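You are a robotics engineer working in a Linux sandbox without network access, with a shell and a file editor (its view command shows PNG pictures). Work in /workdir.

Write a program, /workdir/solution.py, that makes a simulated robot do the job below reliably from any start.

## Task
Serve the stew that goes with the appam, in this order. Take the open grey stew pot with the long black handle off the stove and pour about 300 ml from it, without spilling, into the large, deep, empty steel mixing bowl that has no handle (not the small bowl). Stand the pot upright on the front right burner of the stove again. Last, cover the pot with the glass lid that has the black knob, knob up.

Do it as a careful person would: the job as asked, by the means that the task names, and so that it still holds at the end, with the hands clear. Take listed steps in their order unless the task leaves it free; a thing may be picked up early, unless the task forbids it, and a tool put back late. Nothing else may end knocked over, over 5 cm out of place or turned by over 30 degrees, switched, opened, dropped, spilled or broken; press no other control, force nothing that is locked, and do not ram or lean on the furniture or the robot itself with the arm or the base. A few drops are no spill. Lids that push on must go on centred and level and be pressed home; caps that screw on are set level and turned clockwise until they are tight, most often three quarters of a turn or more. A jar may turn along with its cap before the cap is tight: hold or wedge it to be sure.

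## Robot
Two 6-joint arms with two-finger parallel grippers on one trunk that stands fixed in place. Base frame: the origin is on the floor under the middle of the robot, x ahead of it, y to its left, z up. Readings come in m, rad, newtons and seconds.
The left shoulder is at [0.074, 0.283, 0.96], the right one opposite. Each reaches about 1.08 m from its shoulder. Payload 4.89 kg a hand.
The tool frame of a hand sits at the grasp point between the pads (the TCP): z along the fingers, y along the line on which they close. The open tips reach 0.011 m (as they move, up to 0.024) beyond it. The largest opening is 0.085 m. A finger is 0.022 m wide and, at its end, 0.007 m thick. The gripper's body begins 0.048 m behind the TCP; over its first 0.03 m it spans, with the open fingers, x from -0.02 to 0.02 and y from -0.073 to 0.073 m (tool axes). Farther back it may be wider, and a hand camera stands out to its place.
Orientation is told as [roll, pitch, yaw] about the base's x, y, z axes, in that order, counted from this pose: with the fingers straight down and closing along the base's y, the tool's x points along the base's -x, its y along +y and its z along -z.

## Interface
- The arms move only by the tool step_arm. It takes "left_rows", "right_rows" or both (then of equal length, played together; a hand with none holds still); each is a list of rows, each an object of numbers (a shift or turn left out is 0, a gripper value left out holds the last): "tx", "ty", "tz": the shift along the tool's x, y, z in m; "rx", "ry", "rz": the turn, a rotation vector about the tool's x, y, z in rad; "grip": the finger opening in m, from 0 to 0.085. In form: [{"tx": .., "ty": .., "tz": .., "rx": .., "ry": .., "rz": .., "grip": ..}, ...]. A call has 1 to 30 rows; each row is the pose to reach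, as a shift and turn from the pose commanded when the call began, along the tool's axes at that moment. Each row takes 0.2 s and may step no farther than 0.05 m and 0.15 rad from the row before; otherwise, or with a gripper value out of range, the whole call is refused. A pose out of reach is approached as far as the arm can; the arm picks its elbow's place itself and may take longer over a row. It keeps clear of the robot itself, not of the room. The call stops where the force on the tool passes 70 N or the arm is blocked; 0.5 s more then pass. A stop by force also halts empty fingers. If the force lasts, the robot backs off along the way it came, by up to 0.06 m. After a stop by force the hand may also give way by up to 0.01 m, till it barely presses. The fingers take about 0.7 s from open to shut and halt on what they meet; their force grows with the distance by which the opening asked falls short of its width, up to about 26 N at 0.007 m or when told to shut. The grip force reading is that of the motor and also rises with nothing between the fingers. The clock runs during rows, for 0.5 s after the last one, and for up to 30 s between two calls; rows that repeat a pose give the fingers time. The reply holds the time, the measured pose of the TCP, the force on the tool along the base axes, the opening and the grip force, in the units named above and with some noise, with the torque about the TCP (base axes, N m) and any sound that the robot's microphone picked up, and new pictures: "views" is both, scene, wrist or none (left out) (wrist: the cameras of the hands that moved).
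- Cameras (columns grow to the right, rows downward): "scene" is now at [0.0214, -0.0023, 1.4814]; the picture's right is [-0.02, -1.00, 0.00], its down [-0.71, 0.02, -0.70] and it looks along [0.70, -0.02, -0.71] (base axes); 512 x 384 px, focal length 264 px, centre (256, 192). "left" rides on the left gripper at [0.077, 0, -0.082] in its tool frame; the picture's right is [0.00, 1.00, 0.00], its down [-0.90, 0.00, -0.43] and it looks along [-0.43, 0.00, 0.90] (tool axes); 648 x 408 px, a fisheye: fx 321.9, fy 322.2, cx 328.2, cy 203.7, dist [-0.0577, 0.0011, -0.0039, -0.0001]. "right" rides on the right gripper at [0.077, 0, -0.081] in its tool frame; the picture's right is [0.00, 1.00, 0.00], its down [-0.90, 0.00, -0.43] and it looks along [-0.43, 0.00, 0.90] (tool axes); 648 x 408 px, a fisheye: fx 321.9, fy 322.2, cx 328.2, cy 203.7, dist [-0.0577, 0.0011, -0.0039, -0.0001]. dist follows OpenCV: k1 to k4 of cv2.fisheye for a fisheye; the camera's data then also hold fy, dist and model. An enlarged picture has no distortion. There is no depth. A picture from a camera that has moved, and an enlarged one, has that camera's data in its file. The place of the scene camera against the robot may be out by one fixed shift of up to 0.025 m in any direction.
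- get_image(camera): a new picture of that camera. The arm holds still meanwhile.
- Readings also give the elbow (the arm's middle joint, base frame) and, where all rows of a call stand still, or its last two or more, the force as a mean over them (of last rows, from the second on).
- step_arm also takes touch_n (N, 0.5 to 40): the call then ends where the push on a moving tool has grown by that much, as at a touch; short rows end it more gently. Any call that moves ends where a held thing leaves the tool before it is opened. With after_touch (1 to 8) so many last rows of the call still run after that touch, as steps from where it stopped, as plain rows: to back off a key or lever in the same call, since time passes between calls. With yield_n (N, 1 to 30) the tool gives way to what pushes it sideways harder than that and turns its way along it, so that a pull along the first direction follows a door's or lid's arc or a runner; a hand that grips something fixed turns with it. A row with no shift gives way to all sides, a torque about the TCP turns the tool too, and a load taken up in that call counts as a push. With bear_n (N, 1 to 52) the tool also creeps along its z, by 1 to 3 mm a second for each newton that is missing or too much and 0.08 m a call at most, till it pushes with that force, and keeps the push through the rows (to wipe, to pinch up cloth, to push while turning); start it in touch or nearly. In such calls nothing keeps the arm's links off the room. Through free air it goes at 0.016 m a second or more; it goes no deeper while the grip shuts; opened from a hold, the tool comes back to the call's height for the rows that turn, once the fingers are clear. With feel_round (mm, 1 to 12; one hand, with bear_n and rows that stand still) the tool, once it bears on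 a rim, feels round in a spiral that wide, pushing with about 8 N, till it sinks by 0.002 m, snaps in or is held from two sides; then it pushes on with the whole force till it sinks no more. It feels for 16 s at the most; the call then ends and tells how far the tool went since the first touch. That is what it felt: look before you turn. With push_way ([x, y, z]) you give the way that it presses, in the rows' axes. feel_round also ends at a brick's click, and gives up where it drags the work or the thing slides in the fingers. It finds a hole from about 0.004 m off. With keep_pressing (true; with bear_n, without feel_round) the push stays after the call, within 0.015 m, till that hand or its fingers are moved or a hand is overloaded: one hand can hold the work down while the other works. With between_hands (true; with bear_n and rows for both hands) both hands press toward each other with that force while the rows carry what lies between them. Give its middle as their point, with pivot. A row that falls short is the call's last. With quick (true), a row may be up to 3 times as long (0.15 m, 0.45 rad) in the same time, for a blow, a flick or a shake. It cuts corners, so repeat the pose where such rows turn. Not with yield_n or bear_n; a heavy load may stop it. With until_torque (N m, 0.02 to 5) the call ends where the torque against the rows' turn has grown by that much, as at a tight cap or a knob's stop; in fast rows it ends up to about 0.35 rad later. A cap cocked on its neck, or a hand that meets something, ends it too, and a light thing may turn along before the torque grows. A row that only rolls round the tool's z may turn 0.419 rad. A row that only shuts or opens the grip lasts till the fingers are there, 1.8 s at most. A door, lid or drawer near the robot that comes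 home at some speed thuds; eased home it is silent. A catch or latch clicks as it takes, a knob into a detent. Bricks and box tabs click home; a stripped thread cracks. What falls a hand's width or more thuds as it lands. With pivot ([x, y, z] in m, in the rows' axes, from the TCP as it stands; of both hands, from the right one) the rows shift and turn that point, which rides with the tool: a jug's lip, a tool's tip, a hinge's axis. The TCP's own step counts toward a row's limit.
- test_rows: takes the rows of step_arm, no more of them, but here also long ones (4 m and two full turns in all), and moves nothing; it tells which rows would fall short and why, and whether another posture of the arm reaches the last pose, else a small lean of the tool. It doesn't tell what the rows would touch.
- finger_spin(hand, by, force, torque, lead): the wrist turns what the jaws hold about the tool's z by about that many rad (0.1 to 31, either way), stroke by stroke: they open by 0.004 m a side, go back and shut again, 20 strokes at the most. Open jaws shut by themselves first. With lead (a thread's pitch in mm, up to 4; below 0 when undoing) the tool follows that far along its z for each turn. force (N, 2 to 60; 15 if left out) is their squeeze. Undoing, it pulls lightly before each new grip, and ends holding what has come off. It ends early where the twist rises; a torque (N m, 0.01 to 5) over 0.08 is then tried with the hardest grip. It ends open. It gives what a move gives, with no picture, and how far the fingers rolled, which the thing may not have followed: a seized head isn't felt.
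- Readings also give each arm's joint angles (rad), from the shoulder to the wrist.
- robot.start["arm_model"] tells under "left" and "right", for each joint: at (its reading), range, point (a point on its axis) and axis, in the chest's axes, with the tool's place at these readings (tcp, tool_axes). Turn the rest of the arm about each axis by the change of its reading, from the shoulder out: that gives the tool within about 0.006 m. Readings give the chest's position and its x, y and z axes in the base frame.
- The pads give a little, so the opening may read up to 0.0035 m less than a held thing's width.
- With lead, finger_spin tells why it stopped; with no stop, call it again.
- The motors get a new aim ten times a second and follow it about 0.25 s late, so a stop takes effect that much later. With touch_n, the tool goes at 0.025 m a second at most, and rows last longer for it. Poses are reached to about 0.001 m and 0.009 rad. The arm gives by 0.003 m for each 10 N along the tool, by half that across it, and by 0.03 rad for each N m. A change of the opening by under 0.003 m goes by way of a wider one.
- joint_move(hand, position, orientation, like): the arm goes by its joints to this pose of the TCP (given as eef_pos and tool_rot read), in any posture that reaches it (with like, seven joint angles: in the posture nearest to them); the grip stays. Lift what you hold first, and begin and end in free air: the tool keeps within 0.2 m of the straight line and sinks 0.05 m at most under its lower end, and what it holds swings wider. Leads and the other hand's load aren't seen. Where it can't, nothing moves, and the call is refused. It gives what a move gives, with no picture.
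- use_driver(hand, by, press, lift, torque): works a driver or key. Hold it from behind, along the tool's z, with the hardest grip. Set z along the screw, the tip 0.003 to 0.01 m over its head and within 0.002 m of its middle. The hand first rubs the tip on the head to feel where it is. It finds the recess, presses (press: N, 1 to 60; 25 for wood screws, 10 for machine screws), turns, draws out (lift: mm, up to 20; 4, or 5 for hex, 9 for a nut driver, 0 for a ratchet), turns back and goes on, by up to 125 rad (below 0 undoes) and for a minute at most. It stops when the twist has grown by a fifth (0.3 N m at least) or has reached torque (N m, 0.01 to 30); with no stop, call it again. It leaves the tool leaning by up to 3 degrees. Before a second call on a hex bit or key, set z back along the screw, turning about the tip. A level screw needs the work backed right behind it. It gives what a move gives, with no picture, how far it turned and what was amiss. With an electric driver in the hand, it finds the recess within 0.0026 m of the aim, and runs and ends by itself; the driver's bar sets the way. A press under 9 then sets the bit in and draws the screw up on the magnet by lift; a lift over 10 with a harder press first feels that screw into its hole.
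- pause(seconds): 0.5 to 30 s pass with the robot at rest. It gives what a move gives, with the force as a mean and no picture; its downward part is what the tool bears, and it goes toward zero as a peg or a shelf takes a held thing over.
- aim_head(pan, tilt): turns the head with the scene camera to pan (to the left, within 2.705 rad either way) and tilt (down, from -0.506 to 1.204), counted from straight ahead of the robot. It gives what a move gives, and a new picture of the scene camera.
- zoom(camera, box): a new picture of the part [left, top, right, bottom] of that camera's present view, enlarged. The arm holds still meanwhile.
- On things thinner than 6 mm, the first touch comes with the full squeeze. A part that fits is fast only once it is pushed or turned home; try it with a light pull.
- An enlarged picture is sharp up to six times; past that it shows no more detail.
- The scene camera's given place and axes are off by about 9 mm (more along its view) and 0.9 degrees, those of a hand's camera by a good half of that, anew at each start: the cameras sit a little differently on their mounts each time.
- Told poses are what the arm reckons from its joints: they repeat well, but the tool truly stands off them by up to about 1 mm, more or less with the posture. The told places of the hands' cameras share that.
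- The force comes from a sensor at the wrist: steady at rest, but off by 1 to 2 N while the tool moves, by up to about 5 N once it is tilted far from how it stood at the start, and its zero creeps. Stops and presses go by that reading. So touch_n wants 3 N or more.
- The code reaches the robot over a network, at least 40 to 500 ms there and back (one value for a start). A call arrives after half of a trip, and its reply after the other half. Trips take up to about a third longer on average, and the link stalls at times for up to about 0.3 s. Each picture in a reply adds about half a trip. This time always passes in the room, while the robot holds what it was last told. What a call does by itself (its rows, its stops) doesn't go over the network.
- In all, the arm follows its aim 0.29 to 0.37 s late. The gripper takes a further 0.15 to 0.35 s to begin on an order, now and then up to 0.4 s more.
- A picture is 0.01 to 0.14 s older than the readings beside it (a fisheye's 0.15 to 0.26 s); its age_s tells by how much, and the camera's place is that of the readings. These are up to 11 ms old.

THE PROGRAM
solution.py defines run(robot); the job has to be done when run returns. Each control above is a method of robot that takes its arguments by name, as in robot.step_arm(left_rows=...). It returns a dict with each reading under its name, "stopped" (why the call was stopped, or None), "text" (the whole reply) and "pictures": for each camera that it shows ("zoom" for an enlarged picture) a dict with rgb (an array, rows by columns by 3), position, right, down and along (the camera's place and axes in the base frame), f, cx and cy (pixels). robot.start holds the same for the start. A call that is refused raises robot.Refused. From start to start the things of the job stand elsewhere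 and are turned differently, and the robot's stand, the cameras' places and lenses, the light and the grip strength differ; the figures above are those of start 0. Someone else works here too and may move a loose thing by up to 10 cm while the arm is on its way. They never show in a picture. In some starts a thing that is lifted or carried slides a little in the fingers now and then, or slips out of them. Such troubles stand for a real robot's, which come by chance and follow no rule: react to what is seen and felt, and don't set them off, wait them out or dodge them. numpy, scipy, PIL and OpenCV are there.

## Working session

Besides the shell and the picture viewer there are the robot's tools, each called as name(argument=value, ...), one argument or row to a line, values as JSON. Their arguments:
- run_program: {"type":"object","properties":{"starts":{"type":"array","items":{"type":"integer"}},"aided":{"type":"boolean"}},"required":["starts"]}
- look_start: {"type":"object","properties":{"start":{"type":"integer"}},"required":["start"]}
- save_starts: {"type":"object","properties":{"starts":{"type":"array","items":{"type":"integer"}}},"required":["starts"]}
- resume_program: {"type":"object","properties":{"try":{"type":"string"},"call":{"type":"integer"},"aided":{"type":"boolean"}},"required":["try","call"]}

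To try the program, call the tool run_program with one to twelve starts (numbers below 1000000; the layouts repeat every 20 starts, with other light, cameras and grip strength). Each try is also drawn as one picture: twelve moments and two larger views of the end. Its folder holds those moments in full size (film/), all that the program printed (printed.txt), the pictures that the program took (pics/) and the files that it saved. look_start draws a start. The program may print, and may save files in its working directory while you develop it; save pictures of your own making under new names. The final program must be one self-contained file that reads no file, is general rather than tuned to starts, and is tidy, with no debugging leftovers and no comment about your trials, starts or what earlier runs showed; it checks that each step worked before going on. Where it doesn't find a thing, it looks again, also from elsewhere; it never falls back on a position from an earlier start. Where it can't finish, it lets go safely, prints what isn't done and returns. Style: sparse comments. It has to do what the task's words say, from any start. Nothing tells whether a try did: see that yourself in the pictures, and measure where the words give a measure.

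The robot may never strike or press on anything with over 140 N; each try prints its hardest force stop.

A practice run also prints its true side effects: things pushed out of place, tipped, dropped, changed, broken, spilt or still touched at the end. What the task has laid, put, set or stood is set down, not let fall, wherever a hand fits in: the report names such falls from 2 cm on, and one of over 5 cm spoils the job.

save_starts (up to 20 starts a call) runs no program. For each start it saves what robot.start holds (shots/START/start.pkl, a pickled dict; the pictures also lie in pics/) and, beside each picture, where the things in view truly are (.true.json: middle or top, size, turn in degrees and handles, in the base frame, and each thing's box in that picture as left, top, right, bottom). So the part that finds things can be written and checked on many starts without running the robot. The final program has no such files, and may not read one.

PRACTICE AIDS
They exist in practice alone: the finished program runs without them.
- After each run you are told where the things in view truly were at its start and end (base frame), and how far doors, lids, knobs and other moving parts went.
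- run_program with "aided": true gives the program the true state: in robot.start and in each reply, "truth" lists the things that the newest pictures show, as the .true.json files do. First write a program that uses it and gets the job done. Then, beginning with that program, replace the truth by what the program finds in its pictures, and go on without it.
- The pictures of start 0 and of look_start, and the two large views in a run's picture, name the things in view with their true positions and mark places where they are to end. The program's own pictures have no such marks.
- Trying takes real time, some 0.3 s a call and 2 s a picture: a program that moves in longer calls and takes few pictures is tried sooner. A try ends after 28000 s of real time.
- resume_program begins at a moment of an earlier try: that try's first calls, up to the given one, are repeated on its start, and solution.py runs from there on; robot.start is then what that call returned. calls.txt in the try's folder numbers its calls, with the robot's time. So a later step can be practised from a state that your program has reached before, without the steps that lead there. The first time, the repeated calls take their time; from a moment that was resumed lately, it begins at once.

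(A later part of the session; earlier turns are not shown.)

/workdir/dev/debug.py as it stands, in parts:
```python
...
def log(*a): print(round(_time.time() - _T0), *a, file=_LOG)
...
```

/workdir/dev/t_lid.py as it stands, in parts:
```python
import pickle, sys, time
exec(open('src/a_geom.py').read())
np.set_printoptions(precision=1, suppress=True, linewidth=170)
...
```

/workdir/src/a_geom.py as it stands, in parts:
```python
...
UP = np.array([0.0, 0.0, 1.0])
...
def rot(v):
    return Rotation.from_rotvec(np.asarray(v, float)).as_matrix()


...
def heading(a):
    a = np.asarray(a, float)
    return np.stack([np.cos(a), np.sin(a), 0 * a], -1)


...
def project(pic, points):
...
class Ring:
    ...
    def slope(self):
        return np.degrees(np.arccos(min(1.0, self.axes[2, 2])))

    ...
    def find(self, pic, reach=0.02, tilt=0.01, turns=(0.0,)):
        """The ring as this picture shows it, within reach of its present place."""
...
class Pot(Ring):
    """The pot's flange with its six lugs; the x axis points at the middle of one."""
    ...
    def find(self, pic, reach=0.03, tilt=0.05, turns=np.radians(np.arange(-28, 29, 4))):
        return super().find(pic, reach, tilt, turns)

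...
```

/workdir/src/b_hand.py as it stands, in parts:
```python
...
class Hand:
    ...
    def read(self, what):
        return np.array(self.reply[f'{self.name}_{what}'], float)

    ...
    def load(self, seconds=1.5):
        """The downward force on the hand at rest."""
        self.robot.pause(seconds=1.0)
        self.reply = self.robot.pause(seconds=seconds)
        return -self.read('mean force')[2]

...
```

```bash
cd /workdir && ls runs/021_start5; sed 's/ sag.*//' runs/021_start5/log.txt | cut -c1-170 | grep -v '^[0-9]*     find' | head -170; cat runs/021_start5/printed.txt; cat dev/p2png.py dev/base.py dev/t_reach.py
```

```text
calls.txt
film
film.png
log.txt
p01_right.pkl
p02_right.pkl
p03_left.pkl
p04_left.pkl
p05_left.pkl
p06_left.pkl
p07_left.pkl
p08_right.pkl
p09_right.pkl
p10_right.pkl
p11_right.pkl
p12_right.pkl
p13_right.pkl
p14_right.pkl
p15_right.pkl
p16_right.pkl
p17_right.pkl
p18_right.pkl
p19_right.pkl
p20_right.pkl
p21_left.pkl
p22_left.pkl
p23_left.pkl
p24_left.pkl
p25_right.pkl
pics
printed.txt
solution.py
1   play 5 None None False right t1.7 p[ 479.4 -250.2 1270.7] F[-0.1 -0.6 -0.4] M[ 0.1  0.  -0. ] open 85.3 ff 0
3   look p01_right
7   play 7 None None False right t4.7 p[ 498.3  -19.5 1113.2] F[-0.1 -1.2  0.1] M[ 0.1 -0.  -0. ] open 85.3 ff 0
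9   look p02_right
10   again Bowl [496.7 -11.9 900.4] n[-0.9 -0.7] yaw -0.0 seen 0.96
10 DONE search Bowl [496.7 -11.9 900.4] n[-0.9 -0.7] yaw -0.0 seen 0.96
11   play 12 None None False right t8.3 p[ 379.3 -448.9 1249.6] F[0.3 0.  0.2] M[-0.  0. -0.] open 85.3 ff 0
13   play 4 None None False left t9.8 p[ 599.6  329.7 1300.8] F[-0.2 -0.3 -0.4] M[ 0.1 -0.   0. ] open 85.3 ff 0
15   look p03_left
20   play 14 None None False left t15.3 p[ 648.5  291.7 1191.5] F[ 0.6 -0.8 -1. ] M[0.1 0.1 0. ] open 85.3 ff 0
23   look p04_left
24   again Pot [ 726.7  293.  1030.8] n[0.1 2. ] yaw 20.6 seen 0.92
27   play 14 None None False left t19.7 p[ 643.3  292.8 1195.4] F[ 0.5 -1.  -0.9] M[0.2 0.1 0. ] open 85.3 ff 0
29   look p05_left
31   again Pot [ 728.1  293.8 1031.2] n[-0.3  2. ] yaw 20.5 seen 0.98
33   play 14 None None False left t24.3 p[ 644.3  293.6 1195.8] F[ 0.7 -1.1 -0.6] M[0.2 0.1 0. ] open 85.3 ff 0
37   look p06_left
39   again Pot [ 727.1  295.8 1030.9] n[-0.3  1.5] yaw 20.6 seen 0.93
42   play 14 None None False left t29.3 p[ 499.8  349.6 1300.7] F[-0.3 -0.8  0.2] M[ 0.1 -0.   0. ] open 85.3 ff 0
53   play 7 None None False left t43.4 p[ 546.8  294.3 1115.8] F[ 2.2 -2.1 -2.5] M[ 0.2 -0.3  0.3] open 85.3 ff 0
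60   look p07_left
60   again Pot [ 726.5  293.  1028.7] n[0.4 2. ] yaw 140.3 seen 0.93
61 POT Pot [ 727.2  293.7 1030. ] n[0.1 1.5] yaw 140.0 seen 0.94 burner [ 740.2  298.7 1030. ] mount [-0.5  0.4  0.3] [-0.2  0.4  0.7]
62   reaches True
64   play 9 0.076 None False left t47.5 p[ 511.3  448.1 1104.7] F[ 2.4 -0.6 -0.5] M[ 0.1 -0.1  0.3] open 76.3 ff 0
66   play 19 None None False right t52.1 p[ 659.5  107.2 1212.1] F[-1.9  6.1  1.6] M[-0.6  0.1 -0.5] open 85.3 ff 0
69   look p08_right
70 RMOUNT [ 0.9 -1.4  2.1] [0.1 0.3 0.3]
71   play 3 None None False left t54.0 p[ 528.2  436.8 1012.2] F[ 2.1 -0.8 -1. ] M[ 0.1 -0.1  0.2] open 76.3 ff 0
73   load 0.55 56.6 [1.95, -0.5, -0.55] [0.09, -0.07, 0.21]
76   play 22 None 4 False left t61.7 p[ 617.   376.9 1012.4] F[ 1.4 -0.6 -0.5] M[ 0.1 -0.1  0.1] open 76.3 ff 0
80   play 17 None 3 True left t65.4 p[ 627.2  369.6 1012.4] F[ 0.2  0.2 -0.3] M[ 0.1 -0.1  0.2] open 76.3 ff 0
80   corner [91.1 42. ]
81   play 1 None None False left t66.3 p[ 626.2  371.3 1012.4] F[ 1.7 -1.  -0.6] M[ 0.1 -0.1  0.2] open 76.3 ff 0
82   play 13 None 3 True left t68.7 p[ 626.6  371.5 1017.6] F[ 1.7 -0.4 -2.5] M[ 0.2 -0.1  0.2] open 76.3 ff 0
82   corner [92.6 36.8]
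85   play 5 None None False left t70.3 p[ 622.5  374.6 1011. ] F[ 2.4 -0.1 -0.5] M[0.4 0.3 0.3] open 77.7 ff 3
88   play 2 0.0 None False left t72.4 p[ 622.8  374.8 1009.4] F[ 2.5 -0.6 -3.8] M[1.2 0.8 0.2] open 69.6 ff 26
88 DONE seat_grip True
101   play 5 None None False left t75.8 p[ 622.7  374.3 1025.1] F[  2.8  -0.5 -24. ] M[1.9 2.  0.2] open 69.6 ff 25
113   load 22.98 78.5 [2.1, -0.46, -22.98] [1.78, 2.06, 0.17]
127   play 10 None None False left t81.2 p[ 622.2  375.  1060.9] F[  2.2  -0.6 -23.1] M[1.8 2.  0.2] open 69.6 ff 25
132   look p09_right
132 HOLD [102.8  73.4  32.2] [-28.8 101.2 -95.4] Pot [ 720.1  294.5 1091.1] n[-3.3  5.3] yaw 137.3 seen 0.00
132 DONE take_pot None
151   play 9 None None False right t84.4 p[ 495.2 -163.9 1125.7] F[-0.5  5.8  3.3] M[-0.8  0.   0. ] open 85.3 ff 0
154   look p10_right
155   again Bowl [488.9 -18.1 896.9] n[ 0.2 -0.5] yaw 0.0 seen 0.97
155 DONE watch_bowl True
159   reaches True
186   play 19 None None False left t90.8 p[ 400.6  176.3 1060.3] F[  1.6  -1.8 -24.6] M[2.6 0.8 0.3] open 69.6 ff 24
188   look p11_right
189 HOLD [104.5  75.1  31.9] [-28.6 101.5 -95.7] Pot [ 452.2   55.6 1079.1] n[0.3 1.5] yaw 110.3 seen 0.00
190   play 1 None None False right t92.1 p[ 487.5 -170.5 1122.2] F[-0.6  5.8  3.9] M[-0.9  0.   0. ] open 85.3 ff 0
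193   look p12_right
195   again None
197   play 4 None None False right t94.3 p[ 557.5 -134.5 1148.6] F[0.1 4.3 5.5] M[-1.  -0.2  0.2] open 85.3 ff 0
203   look p13_right
203   again None
206   play 7 None None False right t96.9 p[ 420.4 -177.1 1123.9] F[-1.6  5.3  1.7] M[-0.6  0.  -0.3] open 85.3 ff 0
210   look p14_right
210   again Bowl [490.2 -16.2 888.3] n[-2.4  2.3] yaw 0.1 seen 0.56
210 DONE watch_bowl True
228   play 13 None None False left t100.8 p[ 402.5  179.4 1022. ] F[  2.8  -1.1 -24. ] M[2.4 0.8 0.2] open 69.6 ff 25
239   play 3 None None False right t102.0 p[ 488.8 -168.4 1113.1] F[-1.5  4.7  3.8] M[-0.9 -0.1 -0.1] open 85.3 ff 0
245   look p15_right
245   again Bowl [491.5 -18.3 897.6] n[-0.7 -0.5] yaw -0.0 seen 0.60
245 DONE watch_bowl True
245 DONE carry_to_bowl -29.856738274706373
256   load 24.11 106.9 [1.64, -2.24, -24.11] [2.46, 0.82, 0.3]
301   play 14 None None False left t110.4 p[ 411.   161.7 1073.6] F[  2.3  -1.7 -22.3] M[2.  0.6 0.2] open 69.6 ff 25
354   load 21.7 113.1 [2.22, -1.46, -21.7] [1.96, 0.56, 0.26]
391   load 21.39 115.8 [2.27, -1.78, -21.39] [1.93, 0.6, 0.26]
435   load 21.25 118.4 [2.24, -1.61, -21.25] [1.92, 0.61, 0.22]
476   play 12 None None False left t121.5 p[ 403.1  176.4 1030.6] F[  2.3  -1.4 -21.2] M[2.1 0.7 0.2] open 69.6 ff 25
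494   load 20.87 125.7 [2.2, -1.67, -20.87] [2.13, 0.73, 0.27]
494 DONE pour None
514   play 12 None None False left t128.8 p[ 403.3  175.9 1061. ] F[  2.3  -1.3 -21.2] M[2.2 0.8 0.2] open 69.6 ff 25
525   play 21 None None False left t133.6 p[ 634.2  377.8 1062. ] F[  2.   -0.7 -19.4] M[1.4 1.9 0.2] open 69.6 ff 25
531   play 9 None None False right t137.0 p[ 659.6  107.3 1212.1] F[-2.   5.2  1.6] M[-0.5  0.1 -0.4] open 85.3 ff 0
534   look p16_right
535 HOLD [102.4  73.   32.3] [-29.2 102.3 -94.9] Pot [ 737.5  301.  1079.3] n[0.2 1.1] yaw 139.8 seen 0.00
538   play 8 None None False left t139.7 p[ 636.   375.2 1023.8] F[  2.5  -0.4 -20.4] M[1.5 1.8 0.2] open 69.6 ff 25
541   look p17_right
542 HOLD [102.2  73.8  31.5] [-28.9 101.2 -95.5] Pot [ 739.1  298.  1041.3] n[1.  2.3] yaw 139.9 seen 0.00
543   play 3 None None False left t141.4 p[ 636.   375.9 1020. ] F[  2.3  -0.2 -20.2] M[1.4 1.8 0.2] open 69.6 ff 25
550   play 21 None 7 True left t145.1 p[ 636.1  376.2 1008.9] F[  1.5   0.  -14. ] M[1.2 1.5 0.2] open 69.6 ff 25
552   play 2 0.076 None False left t147.8 p[ 635.8  376.3 1007.6] F[2.4 0.1 0.3] M[ 0.1 -0.   0.2] open 76.3 ff 0
552   corner [92.9 42.1]
554   play 4 None None False left t149.3 p[ 636.   378.8 1007.1] F[ 1.5 -0.9 -0.4] M[ 0.1 -0.   0.2] open 76.3 ff 0
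558   play 7 None None False left t151.5 p[ 534.1  446.9 1008.4] F[ 2.6 -1.3 -0.2] M[ 0.1 -0.   0.3] open 76.3 ff 0
560   play 3 None None False left t153.0 p[ 526.1  451.7 1104.9] F[ 2.2 -0.7 -0.7] M[ 0.1 -0.1  0.2] open 76.3 ff 0
563   look p18_right
568   play 19 None None False right t157.9 p[ 379.3 -450.  1248.2] F[ 0.7 -0.6  0.2] M[ 0.1  0.1 -0. ] open 85.3 ff 0
571   play 4 None None False left t159.4 p[ 527.6  451.1 1254.8] F[ 2.6  0.  -0.7] M[ 0.1 -0.1  0.2] open 76.3 ff 0
584 DONE return_pot None
585   play 6 None None False right t174.4 p[ 479.3 -250.3 1268.9] F[ 0.1 -1.3  0.2] M[ 0.2  0.  -0. ] open 85.3 ff 0
592   look p19_right
596   play 7 None None False right t178.3 p[ 493.5 -305.9 1029.1] F[ 0.2 -0.9  0.3] M[0.1 0.  0. ] open 85.3 ff 0
603   look p20_right
603   again Lid [ 490.2 -307.5  806.9] n[-1.2 -0.5] yaw -0.0 seen 0.95
603 DONE search Lid [ 490.2 -307.5  806.9] n[-1.2 -0.5] yaw -0.0 seen 0.95
606   play 11 None None False right t181.7 p[ 299.3 -599.6 1246.7] F[ 0.3 -0.3  0.6] M[ 0.   0.1 -0. ] open 85.3 ff 0
606   reaches True
610   play 16 0.085 None False left t185.7 p[ 488.3 -307.2 1248.5] F[0.1 0.2 0.3] M[ 0.   0.1 -0. ] open 85.3 ff 0
611   play 9 None None False left t188.1 p[ 489.5 -306.9  918. ] F[-0.5 -0.1 -0.4] M[ 0. -0.  0.] open 85.3 ff 0
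616   look p21_left
617   again Lid [ 488.4 -303.3  808.2] n[-0.5 -0.3] yaw -0.0 seen 0.80
618   play 2 None None False left t189.7 p[ 488.1 -302.5  873.5] F[-0.7  0.1  0.6] M[ 0.1 -0.   0.1] open 85.3 ff 0
620   play 7 None 4 False left t191.8 p[ 488.5 -302.   848.1] F[ 0.2 -0.5 -0.3] M[0.1 0.1 0. ] open 85.3 ff 0
622   play 2 0.0 None False left t194.1 p[ 488.7 -301.8  849.4] F[-0.3 -0.1  1.1] M[-0.2  0.   0.1] open 49.3 ff 25
624   play 5 None None False left t195.7 p[ 488.5 -302.4  868.5] F[-0.5 -0.5 -4.4] M[ 0.1 -0.   0. ] open 49.3 ff 25
624 DONE take_lid <<run_path>.Hold object at 0x7fd2eada2210>
628   play 15 None None False left t199.4 p[ 488.1 -302.9 1136.8] F[-0.5  0.2 -3.9] M[0. 0. 0.] open 49.3 ff 25
631   look p22_left
638   play 30 None None False left t206.2 p[ 739.4  299.1 1139.5] F[ 0.5 -0.8 -4.9] M[0.1 0.1 0. ] open 49.3 ff 25
641   look p23_left
643   play 6 None None False left t208.3 p[ 739.   299.9 1091. ] F[ 0.7 -1.  -4.6] M[0.1 0.1 0. ] open 49.3 ff 25
646   play 23 None 4 True left t211.3 p[ 738.6  300.4 1073.6] F[ 0.1 -2.  -3.2] M[0.1 0.  0.1] open 49.3 ff 26
649   play 2 0.085 None False left t213.0 p[ 738.6  300.4 1073.7] F[ 1.2 -0.7 -1.4] M[ 0.1  0.1 -0. ] open 85.3 ff 0
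651   play 6 None None False left t214.8 p[ 738.2  299.4 1193.4] F[ 0.4 -0.5 -0.6] M[0.1 0.1 0. ] open 85.3 ff 0
651 DONE put_lid None
653   look p24_left
657   play 20 None None False right t220.6 p[ 657.5  108.1 1209.4] F[-1.9  6.2  1.6] M[-0.6  0.1 -0.5] open 85.3 ff 0
659   look p25_right
659 DONE cover_pot None
poured about 321 ml
import pickle, sys, cv2, glob, os
for f in sys.argv[1:]:
    cv2.imwrite('/tmp/d/' + f.split('/')[-2].replace('start','') + '_' + os.path.basename(f)[:3] + '.png', pickle.load(open(f,'rb'))['rgb'][:,:,::-1])
import numpy as np, cv2, pickle, time
from scipy.spatial.transform import Rotation as Rot

DOWN = np.diag([-1.0, 1.0, -1.0])

def rot(v):
    return Rot.from_rotvec(np.asarray(v, float)).as_matrix()

def from_rpy(rpy):
    return Rot.from_euler('xyz', rpy).as_matrix() @ DOWN

def to_rpy(R):
    return Rot.from_matrix(R @ DOWN).as_euler('xyz')

class Bot:
    def __init__(s, robot):
        s.r = robot
        s.last = robot.start
        s.cmd = {h: s.pose(h) for h in ('left', 'right')}
        s.n = 0
    def pose(s, h):
        return np.array(s.last[h + '_eef_pos'], float), from_rpy(s.last[h + '_tool_rot'])
    def rows(s, h, poses, grip=None):
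        p0, R0 = s.cmd[h]
        out = []
        for p, R in poses:
            t = R0.T @ (p - p0); w = Rot.from_matrix(R0.T @ R).as_rotvec()
            row = dict(zip(('tx', 'ty', 'tz', 'rx', 'ry', 'rz'), map(float, (*t, *w))))
            if grip is not None: row['grip'] = float(grip)
            out.append(row)
        return out
    def play(s, h, poses, grip=None, **kw):
        for i in range(0, len(poses), 30):
            part = poses[i:i + 30]
            s.last = s.r.step_arm(**{h + '_rows': s.rows(h, part, grip)}, **kw)
            for l in s.last['text'].split('\n'):
                if 'out of reach' in l or 'ound' in l: print('!!', l)
            if s.last['stopped']:
                print('stopped', s.last['stopped'])
                s.cmd[h] = s.pose(h)
                return False
            s.cmd[h] = part[-1]
        return True
    def line(s, h, p, R=None, v=0.04, w=0.12, smooth=False):
        p0, R0 = s.cmd[h]
        p = np.asarray(p, float)
        R = R0 if R is None else R
        rv = Rot.from_matrix(R @ R0.T).as_rotvec()
        n = max(1, int(np.ceil(max(np.linalg.norm(p - p0) / v, np.linalg.norm(rv) / w) * (1.57 if smooth else 1))))
        u = np.arange(1, n + 1) / n
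        if smooth: u = (1 - np.cos(np.pi * u)) / 2
        return [(p0 + (p - p0) * a, rot(rv * a) @ R0) for a in u]
    def move(s, h, p, R=None, v=0.04, w=0.12, grip=None, smooth=False, **kw):
        return s.play(h, s.line(h, p, R, v, w, smooth), grip, **kw)
    def grip(s, h, g, n=1):
        return s.play(h, [s.cmd[h]] * n, g)
    def pic(s, cam, name=None, box=None):
        r = s.r.zoom(camera=cam, box=[int(b) for b in box]) if box is not None else s.r.get_image(camera=cam)
        p = r['pictures']['zoom' if box is not None else cam]
        if name:
            pickle.dump(dict(p, truth=r.get('truth')), open(name + '.pkl', 'wb'))
            cv2.imwrite(name + '.png', p['rgb'][:, :, ::-1])
        return p

def project(c, P):
    d = np.asarray(P, float) - c['position']
    x, y, z = d @ c['right'], d @ c['down'], d @ c['along']
    if c.get('model') == 'fisheye':
        r = np.hypot(x, y) + 1e-12
        t = np.arctan2(r, z); k = c['dist']
        td = t * (1 + k[0] * t**2 + k[1] * t**4 + k[2] * t**6 + k[3] * t**8)
        return np.stack([c['cx'] + c['f'] * td * x / r, c['cy'] + c['fy'] * td * y / r], -1)
    return np.stack([c['cx'] + c['f'] * x / z, c['cy'] + c.get('fy', c['f']) * y / z], -1)

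def ray(c, uv):
    uv = np.asarray(uv, float)
    x = (uv[..., 0] - c['cx']) / c['f']; y = (uv[..., 1] - c['cy']) / c.get('fy', c['f'])
    z = np.ones_like(x)
    if c.get('model') == 'fisheye':
        td = np.hypot(x, y) + 1e-12; t = td.copy(); k = c['dist']
        for _ in range(20):
            t = td / (1 + k[0] * t**2 + k[1] * t**4 + k[2] * t**6 + k[3] * t**8)
        x, y, z = x / td * np.sin(t), y / td * np.sin(t), np.cos(t)
    d = x[..., None] * c['right'] + y[..., None] * c['down'] + z[..., None] * c['along']
    return d / np.linalg.norm(d, axis=-1, keepdims=True)

def on_plane(c, uv, z):
    d = ray(c, uv)
    return c['position'] + d * ((z - c['position'][2]) / d[..., 2])[..., None]

CAM = np.array([0.077, 0, -0.082])
def cam_pose(eye, target, down):
    """tool pose with the camera at eye looking at target"""
    a = np.asarray(target, float) - eye; a /= np.linalg.norm(a)
    d = np.asarray(down, float); d = d - a * (d @ a); d /= np.linalg.norm(d)
    r = np.cross(d, a)
    Ct = np.array([[0, 1, 0], [-0.903, 0, -0.4295], [-0.4295, 0, 0.903]]).T
    R = np.array([r, d, a]).T @ np.linalg.inv(Ct)
    R = Rot.from_matrix(R).as_matrix()
    return np.asarray(eye) - R @ CAM, R

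np.set_printoptions(precision=4, suppress=True, linewidth=170)
def show(b, h, tag='', truth=False):
    r = b.last
    print(tag, 't', r['clock'], 'pos', r[h + '_eef_pos'], 'rot', r[h + '_tool_rot'], 'F', r[h + '_contact_force'], 'M', r[h + '_moment'], 'open', r[h + '_opening'], r[h + '_finger_force'], [l for l in r['text'].split('\n') if 'sound' in l.lower() or 'hear' in l.lower()])
    if truth:
        t = b.r.get_image(camera='scene').get('truth') or []
        for x in t:
            if x['name'] in ('stew pot',): print('    ', x['centre'], x['yaw'], x['tilt'], x['foot_top_z'], {k: v for k, v in x.items() if k not in ('name', 'centre', 'size', 'yaw', 'tilt', 'foot_top_z')})

def frame(z, y):
    z = np.asarray(z, float); z = z / np.linalg.norm(z)
    y = np.asarray(y, float); y = y - z * (y @ z); y /= np.linalg.norm(y)
    return np.array([np.cross(y, z), y, z]).T
UP = np.array([0, 0, 1.0])

class Kin:
    def __init__(s, start, h):
        m = start['arm_model'][h]
        s.at = np.array(m['at']); s.lim = np.array(m['range'])
        s.pt = np.array(m['point']) + np.array(start['chest position']); s.ax = np.array(m['axis'])
        s.tcp = np.array(m['tcp']) + np.array(start['chest position']); s.R = Rot.from_matrix(np.array(m['tool_axes']).T).as_matrix()
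        s.free = [0, 1, 3, 4, 5, 6]
    def fk(s, q, full=False):
        R = np.eye(3); t = np.zeros(3); pts = []; axs = []
        for i in s.free:
            pts.append(R @ s.pt[i] + t); axs.append(R @ s.ax[i])
            A = rot(s.ax[i] * (q[i] - s.at[i]))
            t = t + R @ (s.pt[i] - A @ s.pt[i]); R = R @ A
        p = R @ s.tcp + t
        return (p, R @ s.R, np.array(pts), np.array(axs)) if full else (p, R @ s.R)
    def ik(s, p, R, q):
        q = np.array(q, float)
        for _ in range(100):
            p1, R1, pts, axs = s.fk(q, True)
            e = np.r_[p - p1, 0.3 * Rot.from_matrix(R @ R1.T).as_rotvec()]
            if np.linalg.norm(e) < 1e-4: return q
            J = np.vstack([np.cross(axs, p1 - pts).T, 0.3 * axs.T])
            dq = J.T @ np.linalg.solve(J @ J.T + 1e-4 * np.eye(6), e)
            q[s.free] += dq * min(1, 0.3 / np.abs(dq).max())
            q = np.clip(q, s.lim[:, 0], s.lim[:, 1])
        return None

def jmove(b, K, h, q):
    p, R = K.fk(q)
    b.last = b.r.joint_move(hand=h, position=[float(v) for v in p], orientation=[float(v) for v in to_rpy(R)], like=[float(v) for v in q])
    b.cmd[h] = (p, R)
    print('jmove', np.array(q), b.last[h + '_joint angles'], b.last['clock'], b.last['stopped'])
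def jpath(b, K, h, q1, n):
    q0 = np.array(b.last[h + '_joint angles'])
    for k in range(1, n + 1):
        jmove(b, K, h, q0 + (q1 - q0) * k / n)

def pot_truth(b):
    t = b.r.get_image(camera='left').get('truth') or []
    t = [x for x in t if x['name'] == 'stew pot']
    if not t: t = [x for x in b.r.get_image(camera='scene')['truth'] if x['name'] == 'stew pot']
    t = t[0]
    A = rot(UP * np.radians(t['yaw'] + 90))
    C = np.array(t['centre']) + A @ np.array([0.034, -0.011, 0]); C[2] = 0
    a = np.radians(146.4 + t['yaw'] + 90)
    return C, np.array([np.cos(a), np.sin(a), 0]), t
import pickle, json, glob
exec(open('dev/base.py').read())
def leaning(azimuth, lean, roll=0.0):
    azimuth, lean, roll = np.radians([azimuth, lean, roll])
    return rot(UP * azimuth) @ rot([0, -lean, 0]) @ rot(UP * roll) @ DOWN
st = pickle.load(open('shots/0/start.pkl','rb'))
for h in ('left','right'):
    K = Kin(st, h)
    print(h, K.pt.round(3).tolist(), K.ax.round(2).tolist(), K.lim.round(2).tolist(), K.tcp, K.at)
for h, base in (('right',(0.06,-0.42)),('left',(0.06,0.42))):
  K = Kin(st, h)
  for z, azs in ((1.09,(45,) if h=='right' else (-5,)),(0.85,(0,) if h=='right' else (-55,))):
    for az in azs:
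      for lean in (0,15,25,35,45,55,65):
        q = K.at.copy(); last=None
        R0 = K.R; 
        p0 = np.array([*base,z]) + 0.6*np.array([np.cos(np.radians(az)),np.sin(np.radians(az)),0])
        R = leaning(az, lean, 0)
        for u in np.linspace(0,1,12):
            q1 = K.ik(K.tcp+(p0-K.tcp)*u, rot(Rot.from_matrix(R@R0.T).as_rotvec()*u)@R0, q)
            if q1 is not None: q=q1
        for d in np.arange(0.6,1.3,0.005):
            p = np.array([*base,z]) + d*np.array([np.cos(np.radians(az)),np.sin(np.radians(az)),0])
            q1 = K.ik(p, R, q)
            if q1 is None: break
            q=q1; last=d
        print(h, z, az, lean, last and round(last,3), q.round(2))
rows=[]
for s in range(20):
    T={}
    for f in glob.glob(f'shots/{s}/pics/*.true.json'):
        t = json.load(open(f)); t = t if isinstance(t,list) else t.get('things', t)
        for x in t: T[x['name']] = x
    L=np.array(T['large glass lid']['centre']); B=np.array(T['steel mixing bowl']['centre']); C=np.array(T['stew pot']['centre'])+[0.049,-0.004,0]
    print(s, L[:2], B[:2], C[:2], 'L from left', np.hypot(*(L[:2]-[0.06,0.42])).round(2), 'pot from right', np.hypot(*(C[:2]-[0.06,-0.42])).round(2), 'LB', np.hypot(*(L-B)[:2]).round(3))
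```

View /workdir/runs/021_start5/film.png

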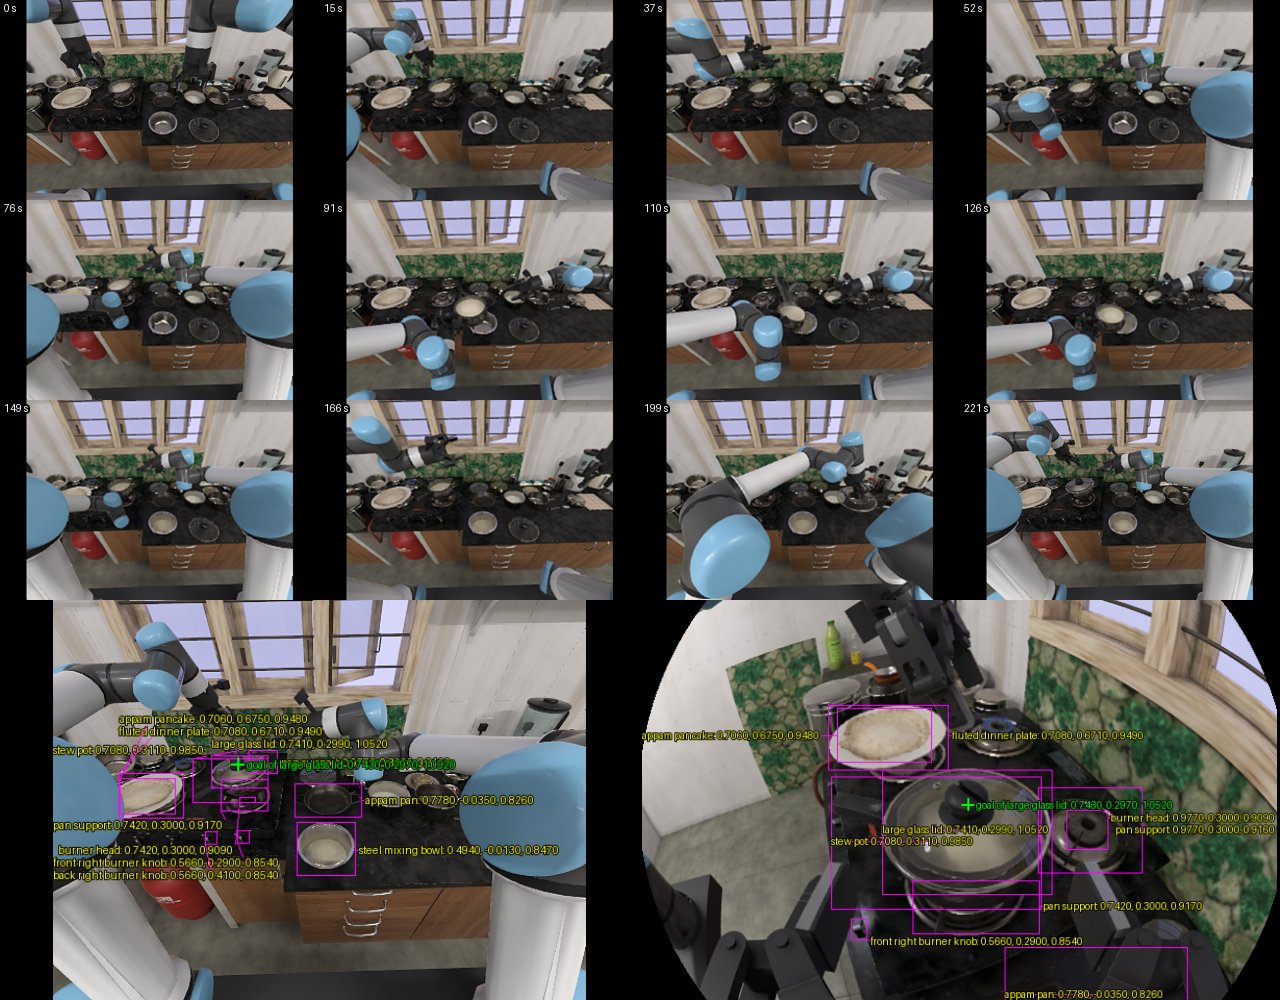

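```bash
cd /workdir && python dev/t_reach.py; python - <<'E'
import json,glob
t=json.load(open(glob.glob('shots/0/pics/*scene.true.json')[0]))
t=t if isinstance(t,list) else t.get('things',t)
for x in t: print({k:v for k,v in x.items() if k!='box'})
E
```

```text
left [[0.06, 0.42, 0.96], [0.075, 0.283, 0.96], [0.075, 0.283, 0.96], [-0.029, 0.404, 1.376], [0.343, 0.442, 1.495], [0.356, 0.316, 1.495], [0.455, 0.327, 1.396]] [[0.0, 0.0, -1.0], [-0.1, 0.99, 0.0], [0.0, 0.0, 0.0], [-0.1, 0.99, 0.0], [0.1, -0.99, 0.0], [0.99, 0.1, 0.0], [-0.0, -0.0, 1.0]] [[-2.97, 2.97], [-1.66, 1.95], [0.0, 0.0], [0.03, 2.86], [-1.15, 4.76], [-2.97, 2.97], [-3.05, 3.05]] [0.4553 0.3266 1.2535] [-0.1042 -0.2135  0.      1.4729  1.2599  1.5708 -0.1038]
right [[0.06, -0.42, 0.96], [-0.017, -0.306, 0.96], [-0.017, -0.306, 0.96], [0.057, -0.414, 1.385], [0.375, -0.197, 1.458], [0.304, -0.092, 1.458], [0.387, -0.036, 1.358]] [[0.0, 0.0, 1.0], [-0.56, 0.83, 0.0], [0.0, 0.0, 0.0], [-0.56, 0.83, 0.0], [0.56, -0.83, 0.0], [-0.83, -0.56, 0.0], [0.0, -0.0, -1.0]] [[-2.97, 2.97], [-1.66, 1.95], [0.0, 0.0], [0.03, 2.86], [-1.15, 4.76], [-2.97, 2.97], [-3.05, 3.05]] [ 0.3867 -0.0363  1.2157] [0.5969 0.0012 0.     1.383  1.3842 1.5717 0.5966]
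right 1.09 45 0 0.835 [ 0.62  1.01  0.    0.17  1.19  1.57 -0.16]
right 1.09 45 15 0.91 [ 0.63  1.05  0.    0.19  1.5   1.53 -0.15]
right 1.09 45 25 0.96 [ 0.63  1.14  0.    0.08  1.66  1.5  -0.14]
right 1.09 45 35 1.0 [ 0.63  1.16  0.    0.15  1.91  1.48 -0.13]
right 1.09 45 45 1.035 [ 0.63  1.22  0.    0.12  2.13  1.46 -0.11]
right 1.09 45 55 1.06 [ 0.63  1.27  0.    0.14  2.37  1.44 -0.09]
right 1.09 45 65 1.075 [ 0.63  1.32  0.    0.15  2.6   1.43 -0.07]
right 0.85 0 0 0.915 [-0.15  1.35  0.    0.12  1.47  1.57 -0.15]
right 0.85 0 15 0.98 [-0.15  1.42  0.    0.07  1.75  1.53 -0.14]
right 0.85 0 25 1.015 [-0.15  1.41  0.    0.15  2.    1.51 -0.13]
right 0.85 0 35 1.045 [-0.15  1.46  0.    0.16  2.22  1.49 -0.12]
right 0.85 0 45 1.065 [-0.15  1.48  0.    0.21  2.47  1.46 -0.11]
right 0.85 0 55 1.08 [-0.15  1.57  0.    0.13  2.66  1.45 -0.09]
right 0.85 0 65 1.08 [-0.16  1.6   0.    0.2   2.92  1.43 -0.07]
left 1.09 -5 0 0.835 [-0.07  1.01  0.    0.18  1.19  1.57 -0.16]
left 1.09 -5 15 0.91 [-0.07  1.05  0.    0.19  1.5   1.53 -0.15]
left 1.09 -5 25 0.96 [-0.07  1.14  0.    0.09  1.66  1.5  -0.14]
left 1.09 -5 35 1.0 [-0.07  1.16  0.    0.15  1.92  1.48 -0.13]
left 1.09 -5 45 1.035 [-0.07  1.22  0.    0.13  2.13  1.46 -0.11]
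left 1.09 -5 55 1.06 [-0.07  1.27  0.    0.14  2.37  1.44 -0.09]
left 1.09 -5 65 1.075 [-0.07  1.32  0.    0.16  2.61  1.43 -0.07]
left 0.85 -55 0 0.915 [ 0.81  1.35  0.    0.12  1.47  1.57 -0.15]
left 0.85 -55 15 0.98 [ 0.81  1.42  0.    0.07  1.75  1.53 -0.14]
left 0.85 -55 25 1.015 [ 0.81  1.41  0.    0.15  2.    1.51 -0.13]
left 0.85 -55 35 1.045 [ 0.81  1.46  0.    0.16  2.22  1.49 -0.12]
left 0.85 -55 45 1.065 [ 0.81  1.48  0.    0.21  2.47  1.46 -0.11]
left 0.85 -55 55 1.08 [ 0.81  1.57  0.    0.13  2.66  1.45 -0.09]
left 0.85 -55 65 1.08 [ 0.8   1.6   0.    0.2   2.92  1.43 -0.07]
0 [ 0.531 -0.365] [0.545 0.046] [0.792 0.35 ] L from left 0.92 pot from right 1.06 LB 0.411
1 [ 0.592 -0.423] [ 0.606 -0.114] [0.842 0.301] L from left 1.0 pot from right 1.06 LB 0.309
2 [ 0.553 -0.472] [0.605 0.025] [0.792 0.3  ] L from left 1.02 pot from right 1.03 LB 0.5
3 [ 0.507 -0.485] [ 0.547 -0.04 ] [0.742 0.251] L from left 1.01 pot from right 0.96 LB 0.447
4 [ 0.638 -0.324] [ 0.609 -0.071] [0.842 0.251] L from left 0.94 pot from right 1.03 LB 0.255
5 [ 0.49  -0.304] [ 0.494 -0.013] [0.742 0.301] L from left 0.84 pot from right 0.99 LB 0.291
6 [ 0.532 -0.29 ] [0.612 0.011] [0.792 0.35 ] L from left 0.85 pot from right 1.06 LB 0.311
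7 [ 0.631 -0.431] [ 0.61  -0.057] [0.842 0.25 ] L from left 1.02 pot from right 1.03 LB 0.375
8 [ 0.603 -0.271] [ 0.619 -0.044] [0.842 0.3  ] L from left 0.88 pot from right 1.06 LB 0.228
9 [ 0.532 -0.256] [0.566 0.016] [0.792 0.3  ] L from left 0.82 pot from right 1.03 LB 0.274
10 [ 0.551 -0.442] [ 0.565 -0.088] [0.792 0.251] L from left 0.99 pot from right 0.99 LB 0.354
11 [ 0.554 -0.424] [ 0.529 -0.115] [0.792 0.3  ] L from left 0.98 pot from right 1.03 LB 0.31
12 [ 0.514 -0.362] [0.509 0.049] [0.742 0.35 ] L from left 0.9 pot from right 1.03 LB 0.411
13 [ 0.499 -0.283] [0.504 0.027] [0.742 0.35 ] L from left 0.83 pot from right 1.03 LB 0.31
14 [ 0.572 -0.392] [ 0.541 -0.079] [0.792 0.25 ] L from left 0.96 pot from right 0.99 LB 0.315
15 [ 0.547 -0.566] [ 0.571 -0.129] [0.792 0.25 ] L from left 1.1 pot from right 0.99 LB 0.438
16 [ 0.541 -0.33 ] [ 0.563 -0.041] [0.792 0.3  ] L from left 0.89 pot from right 1.03 LB 0.29
17 [ 0.607 -0.475] [0.577 0.056] [0.842 0.35 ] L from left 1.05 pot from right 1.1 LB 0.532
18 [ 0.591 -0.32 ] [0.589 0.002] [0.842 0.3  ] L from left 0.91 pot from right 1.06 LB 0.322
19 [ 0.556 -0.268] [ 0.522 -0.017] [0.792 0.3  ] L from left 0.85 pot from right 1.03 LB 0.253
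{'name': 'stew pot', 'centre': [0.743, 0.354, 0.985], 'size': [0.208, 0.254, 0.092], 'yaw': -90.0, 'tilt': 2, 'foot_top_z': [0.936, 1.034]}
{'name': 'steel mixing bowl', 'centre': [0.545, 0.046, 0.847], 'size': [0.192, 0.187, 0.093], 'yaw': 88.0, 'tilt': 0, 'foot_top_z': [0.8, 0.893]}
{'name': 'large glass lid', 'centre': [0.531, -0.365, 0.829], 'size': [0.206, 0.206, 0.057], 'yaw': -78.0, 'tilt': 0, 'foot_top_z': [0.8, 0.857]}
{'name': 'front right burner knob', 'centre': [0.616, 0.34, 0.854], 'handles': [[0.607, 0.34, 0.854]], 'moves': 'turns', 'axis': [-1.0, 0.0, 0.0], 'pivot': [0.628, 0.34, 0.854], 'now': 0.0, 'shut_open': [0.0, 150.0]}
```

```bash
cd /workdir && mkdir -p /tmp/d && python dev/p2png.py runs/021_start5/p*.pkl && cat dev/mont.py && python dev/mont.py /tmp/d/m.png 3 520 /tmp/d/021_5_p05.png /tmp/d/021_5_p08.png /tmp/d/021_5_p18.png /tmp/d/021_5_p12.png /tmp/d/021_5_p15.png /tmp/d/021_5_p19.png
```

```text
import sys, cv2, numpy as np
out, cols, w = sys.argv[1], int(sys.argv[2]), int(sys.argv[3])
ims = [cv2.imread(f) for f in sys.argv[4:]]
ims = [cv2.resize(i, (w, int(i.shape[0] * w / i.shape[1])), interpolation=cv2.INTER_AREA if i.shape[1] > w else cv2.INTER_CUBIC) for i in ims]
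h = max(i.shape[0] for i in ims)
ims = [np.pad(i, ((0, h - i.shape[0]), (0, 0), (0, 0))) for i in ims]
while len(ims) % cols: ims.append(ims[0] * 0)
cv2.imwrite(out, np.vstack([np.hstack(ims[i:i + cols]) for i in range(0, len(ims), cols)]))
```

View /tmp/d/m.png

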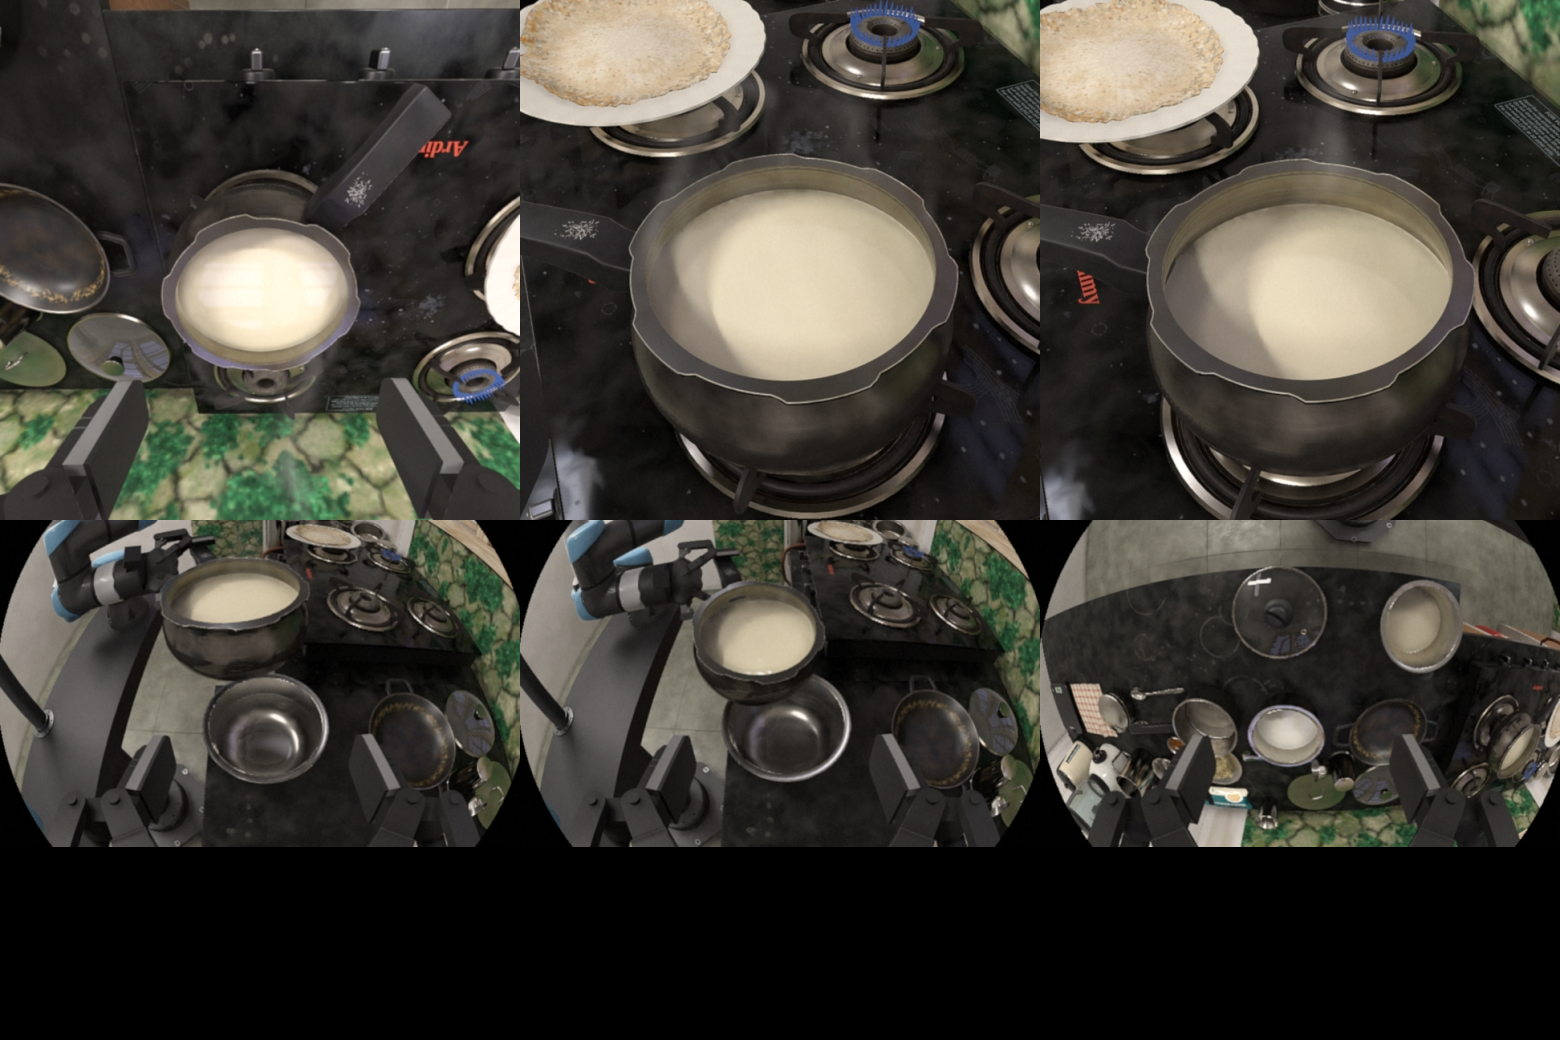

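```bash
cd /workdir && cat > dev/t_level.py <<'E'
import pickle, re, sys, glob
exec(open('src/a_geom.py').read())
np.set_printoptions(precision=1, suppress=True, linewidth=200)
def level(pic, pot, draw=None):
    a = np.radians(np.arange(0, 360, 2)); best = []
    img = gaussian_filter(np.log(pic['rgb'].mean(2, dtype=np.float32) + 12), 1.0)
    def smp(P):
        uv = (project(pic, P) - 0.5).astype(np.float32)
        return cv2.remap(img, uv[..., 0], uv[..., 1], cv2.INTER_LINEAR, borderValue=np.nan)
    rs = np.arange(0.070, 0.094, 0.00025)
    for d in np.arange(0.015, 0.055, 0.0002):
        c = pot.centre - d * UP
        ways = heading(a)
        P = c + rs[:, None, None] * ways
        P0 = c + 0.085 * ways
        t = (pot.centre[2] - P0[:, 2]) / (pic['position'][2] - P0[:, 2])
        Q = P0 + t[:, None] * (pic['position'] - P0)
        vis = np.hypot(*(Q - pot.centre)[:, :2].T) < 0.071
        if vis.sum() < 10: continue
        e = (smp(P - 0.0007 * ways) - smp(P + 0.0007 * ways))[:, vis]
        s = np.nan_to_num(np.minimum(e, 0.15)).mean(1)
        best.append((s.max(), d, rs[s.argmax()], vis.sum()))
    return np.array(best)
for run in sys.argv[1:]:
    L = open(run + '/log.txt').read()
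    pots = [l for l in L.split('\n') if ' POT ' in l][0]
    v = [float(x) for x in re.findall(r'-?\d+\.?\d*', pots)]
    pot = Pot(np.array(v[1:4]) / 1000, rot(UP * np.radians(v[6])))
    for f in sorted(glob.glob(run + '/p*_right.pkl')):
        pic = pickle.load(open(f, 'rb'))
        if pic.get('model') == 'fisheye': continue
        p = pot.find(pic, tilt=0.1)
        if p.seen < 0.7 or abs(p.centre[2] - 1.03) > 0.006: continue
        b = level(pic, p)
        k = b[:, 0].argmax()
        print(f, p.centre * 1000, round(p.slope(), 1), 'score %.3f depth %.1f r %.1f n %d' % (b[k, 0], b[k, 1] * 1000, b[k, 2] * 1000, b[k, 3]), ' | ridge', [(round(x[1] * 1000, 1), round(x[2] * 1000, 1), round(x[0], 3)) for x in b[max(0,k - 15):k + 16:10].tolist()])
E
python dev/t_level.py runs/021_start*; grep -h poured runs/021_start*/printed.txt
```

```text
runs/021_start0/p08_right.pkl [ 781.3  344.  1033.4] 1.5 score 0.110 depth 15.0 r 70.2 n 40  | ridge [(15.0, 70.2, 0.11), (17.0, 72.5, 0.102)]
runs/021_start0/p18_right.pkl [ 791.8  347.  1030.1] 1.8 score 0.125 depth 39.0 r 87.3 n 71  | ridge [(36.0, 84.5, 0.116), (38.0, 86.5, 0.123), (40.0, 88.3, 0.118), (42.0, 90.0, 0.118)]
runs/021_start15/p08_right.pkl [ 778.8  244.  1030.1] 1.7 score 0.122 depth 31.0 r 86.0 n 68  | ridge [(28.0, 83.5, 0.12), (30.0, 85.3, 0.122), (32.0, 87.0, 0.119), (34.0, 89.0, 0.115)]
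runs/021_start15/p16_right.pkl [ 792.6  251.  1030.4] 1.6 score 0.139 depth 38.0 r 86.5 n 70  | ridge [(35.0, 83.5, 0.116), (37.0, 85.8, 0.131), (39.0, 87.5, 0.133), (41.0, 88.8, 0.128)]
runs/021_start17/p08_right.pkl [ 829.   341.3 1031.2] 1.8 score 0.130 depth 15.2 r 70.0 n 38  | ridge [(15.0, 70.0, 0.129), (17.0, 72.0, 0.12)]
runs/021_start17/p18_right.pkl [ 841.1  347.7 1029.4] 1.8 score 0.130 depth 38.4 r 86.8 n 71  | ridge [(35.4, 83.5, 0.115), (37.4, 85.5, 0.126), (39.4, 87.8, 0.124), (41.4, 89.3, 0.123)]
runs/021_start5/p08_right.pkl [ 728.3  288.9 1028.6] 2.0 score 0.127 depth 15.4 r 70.0 n 38  | ridge [(15.0, 70.0, 0.119), (17.0, 71.8, 0.116)]
runs/021_start5/p18_right.pkl [ 739.7  298.4 1028.9] 2.1 score 0.123 depth 38.8 r 86.5 n 71  | ridge [(35.8, 83.3, 0.112), (37.8, 85.5, 0.12), (39.8, 87.5, 0.116), (41.8, 89.3, 0.116)]
poured about 299 ml
poured about 346 ml
poured about 346 ml
poured about 321 ml
```

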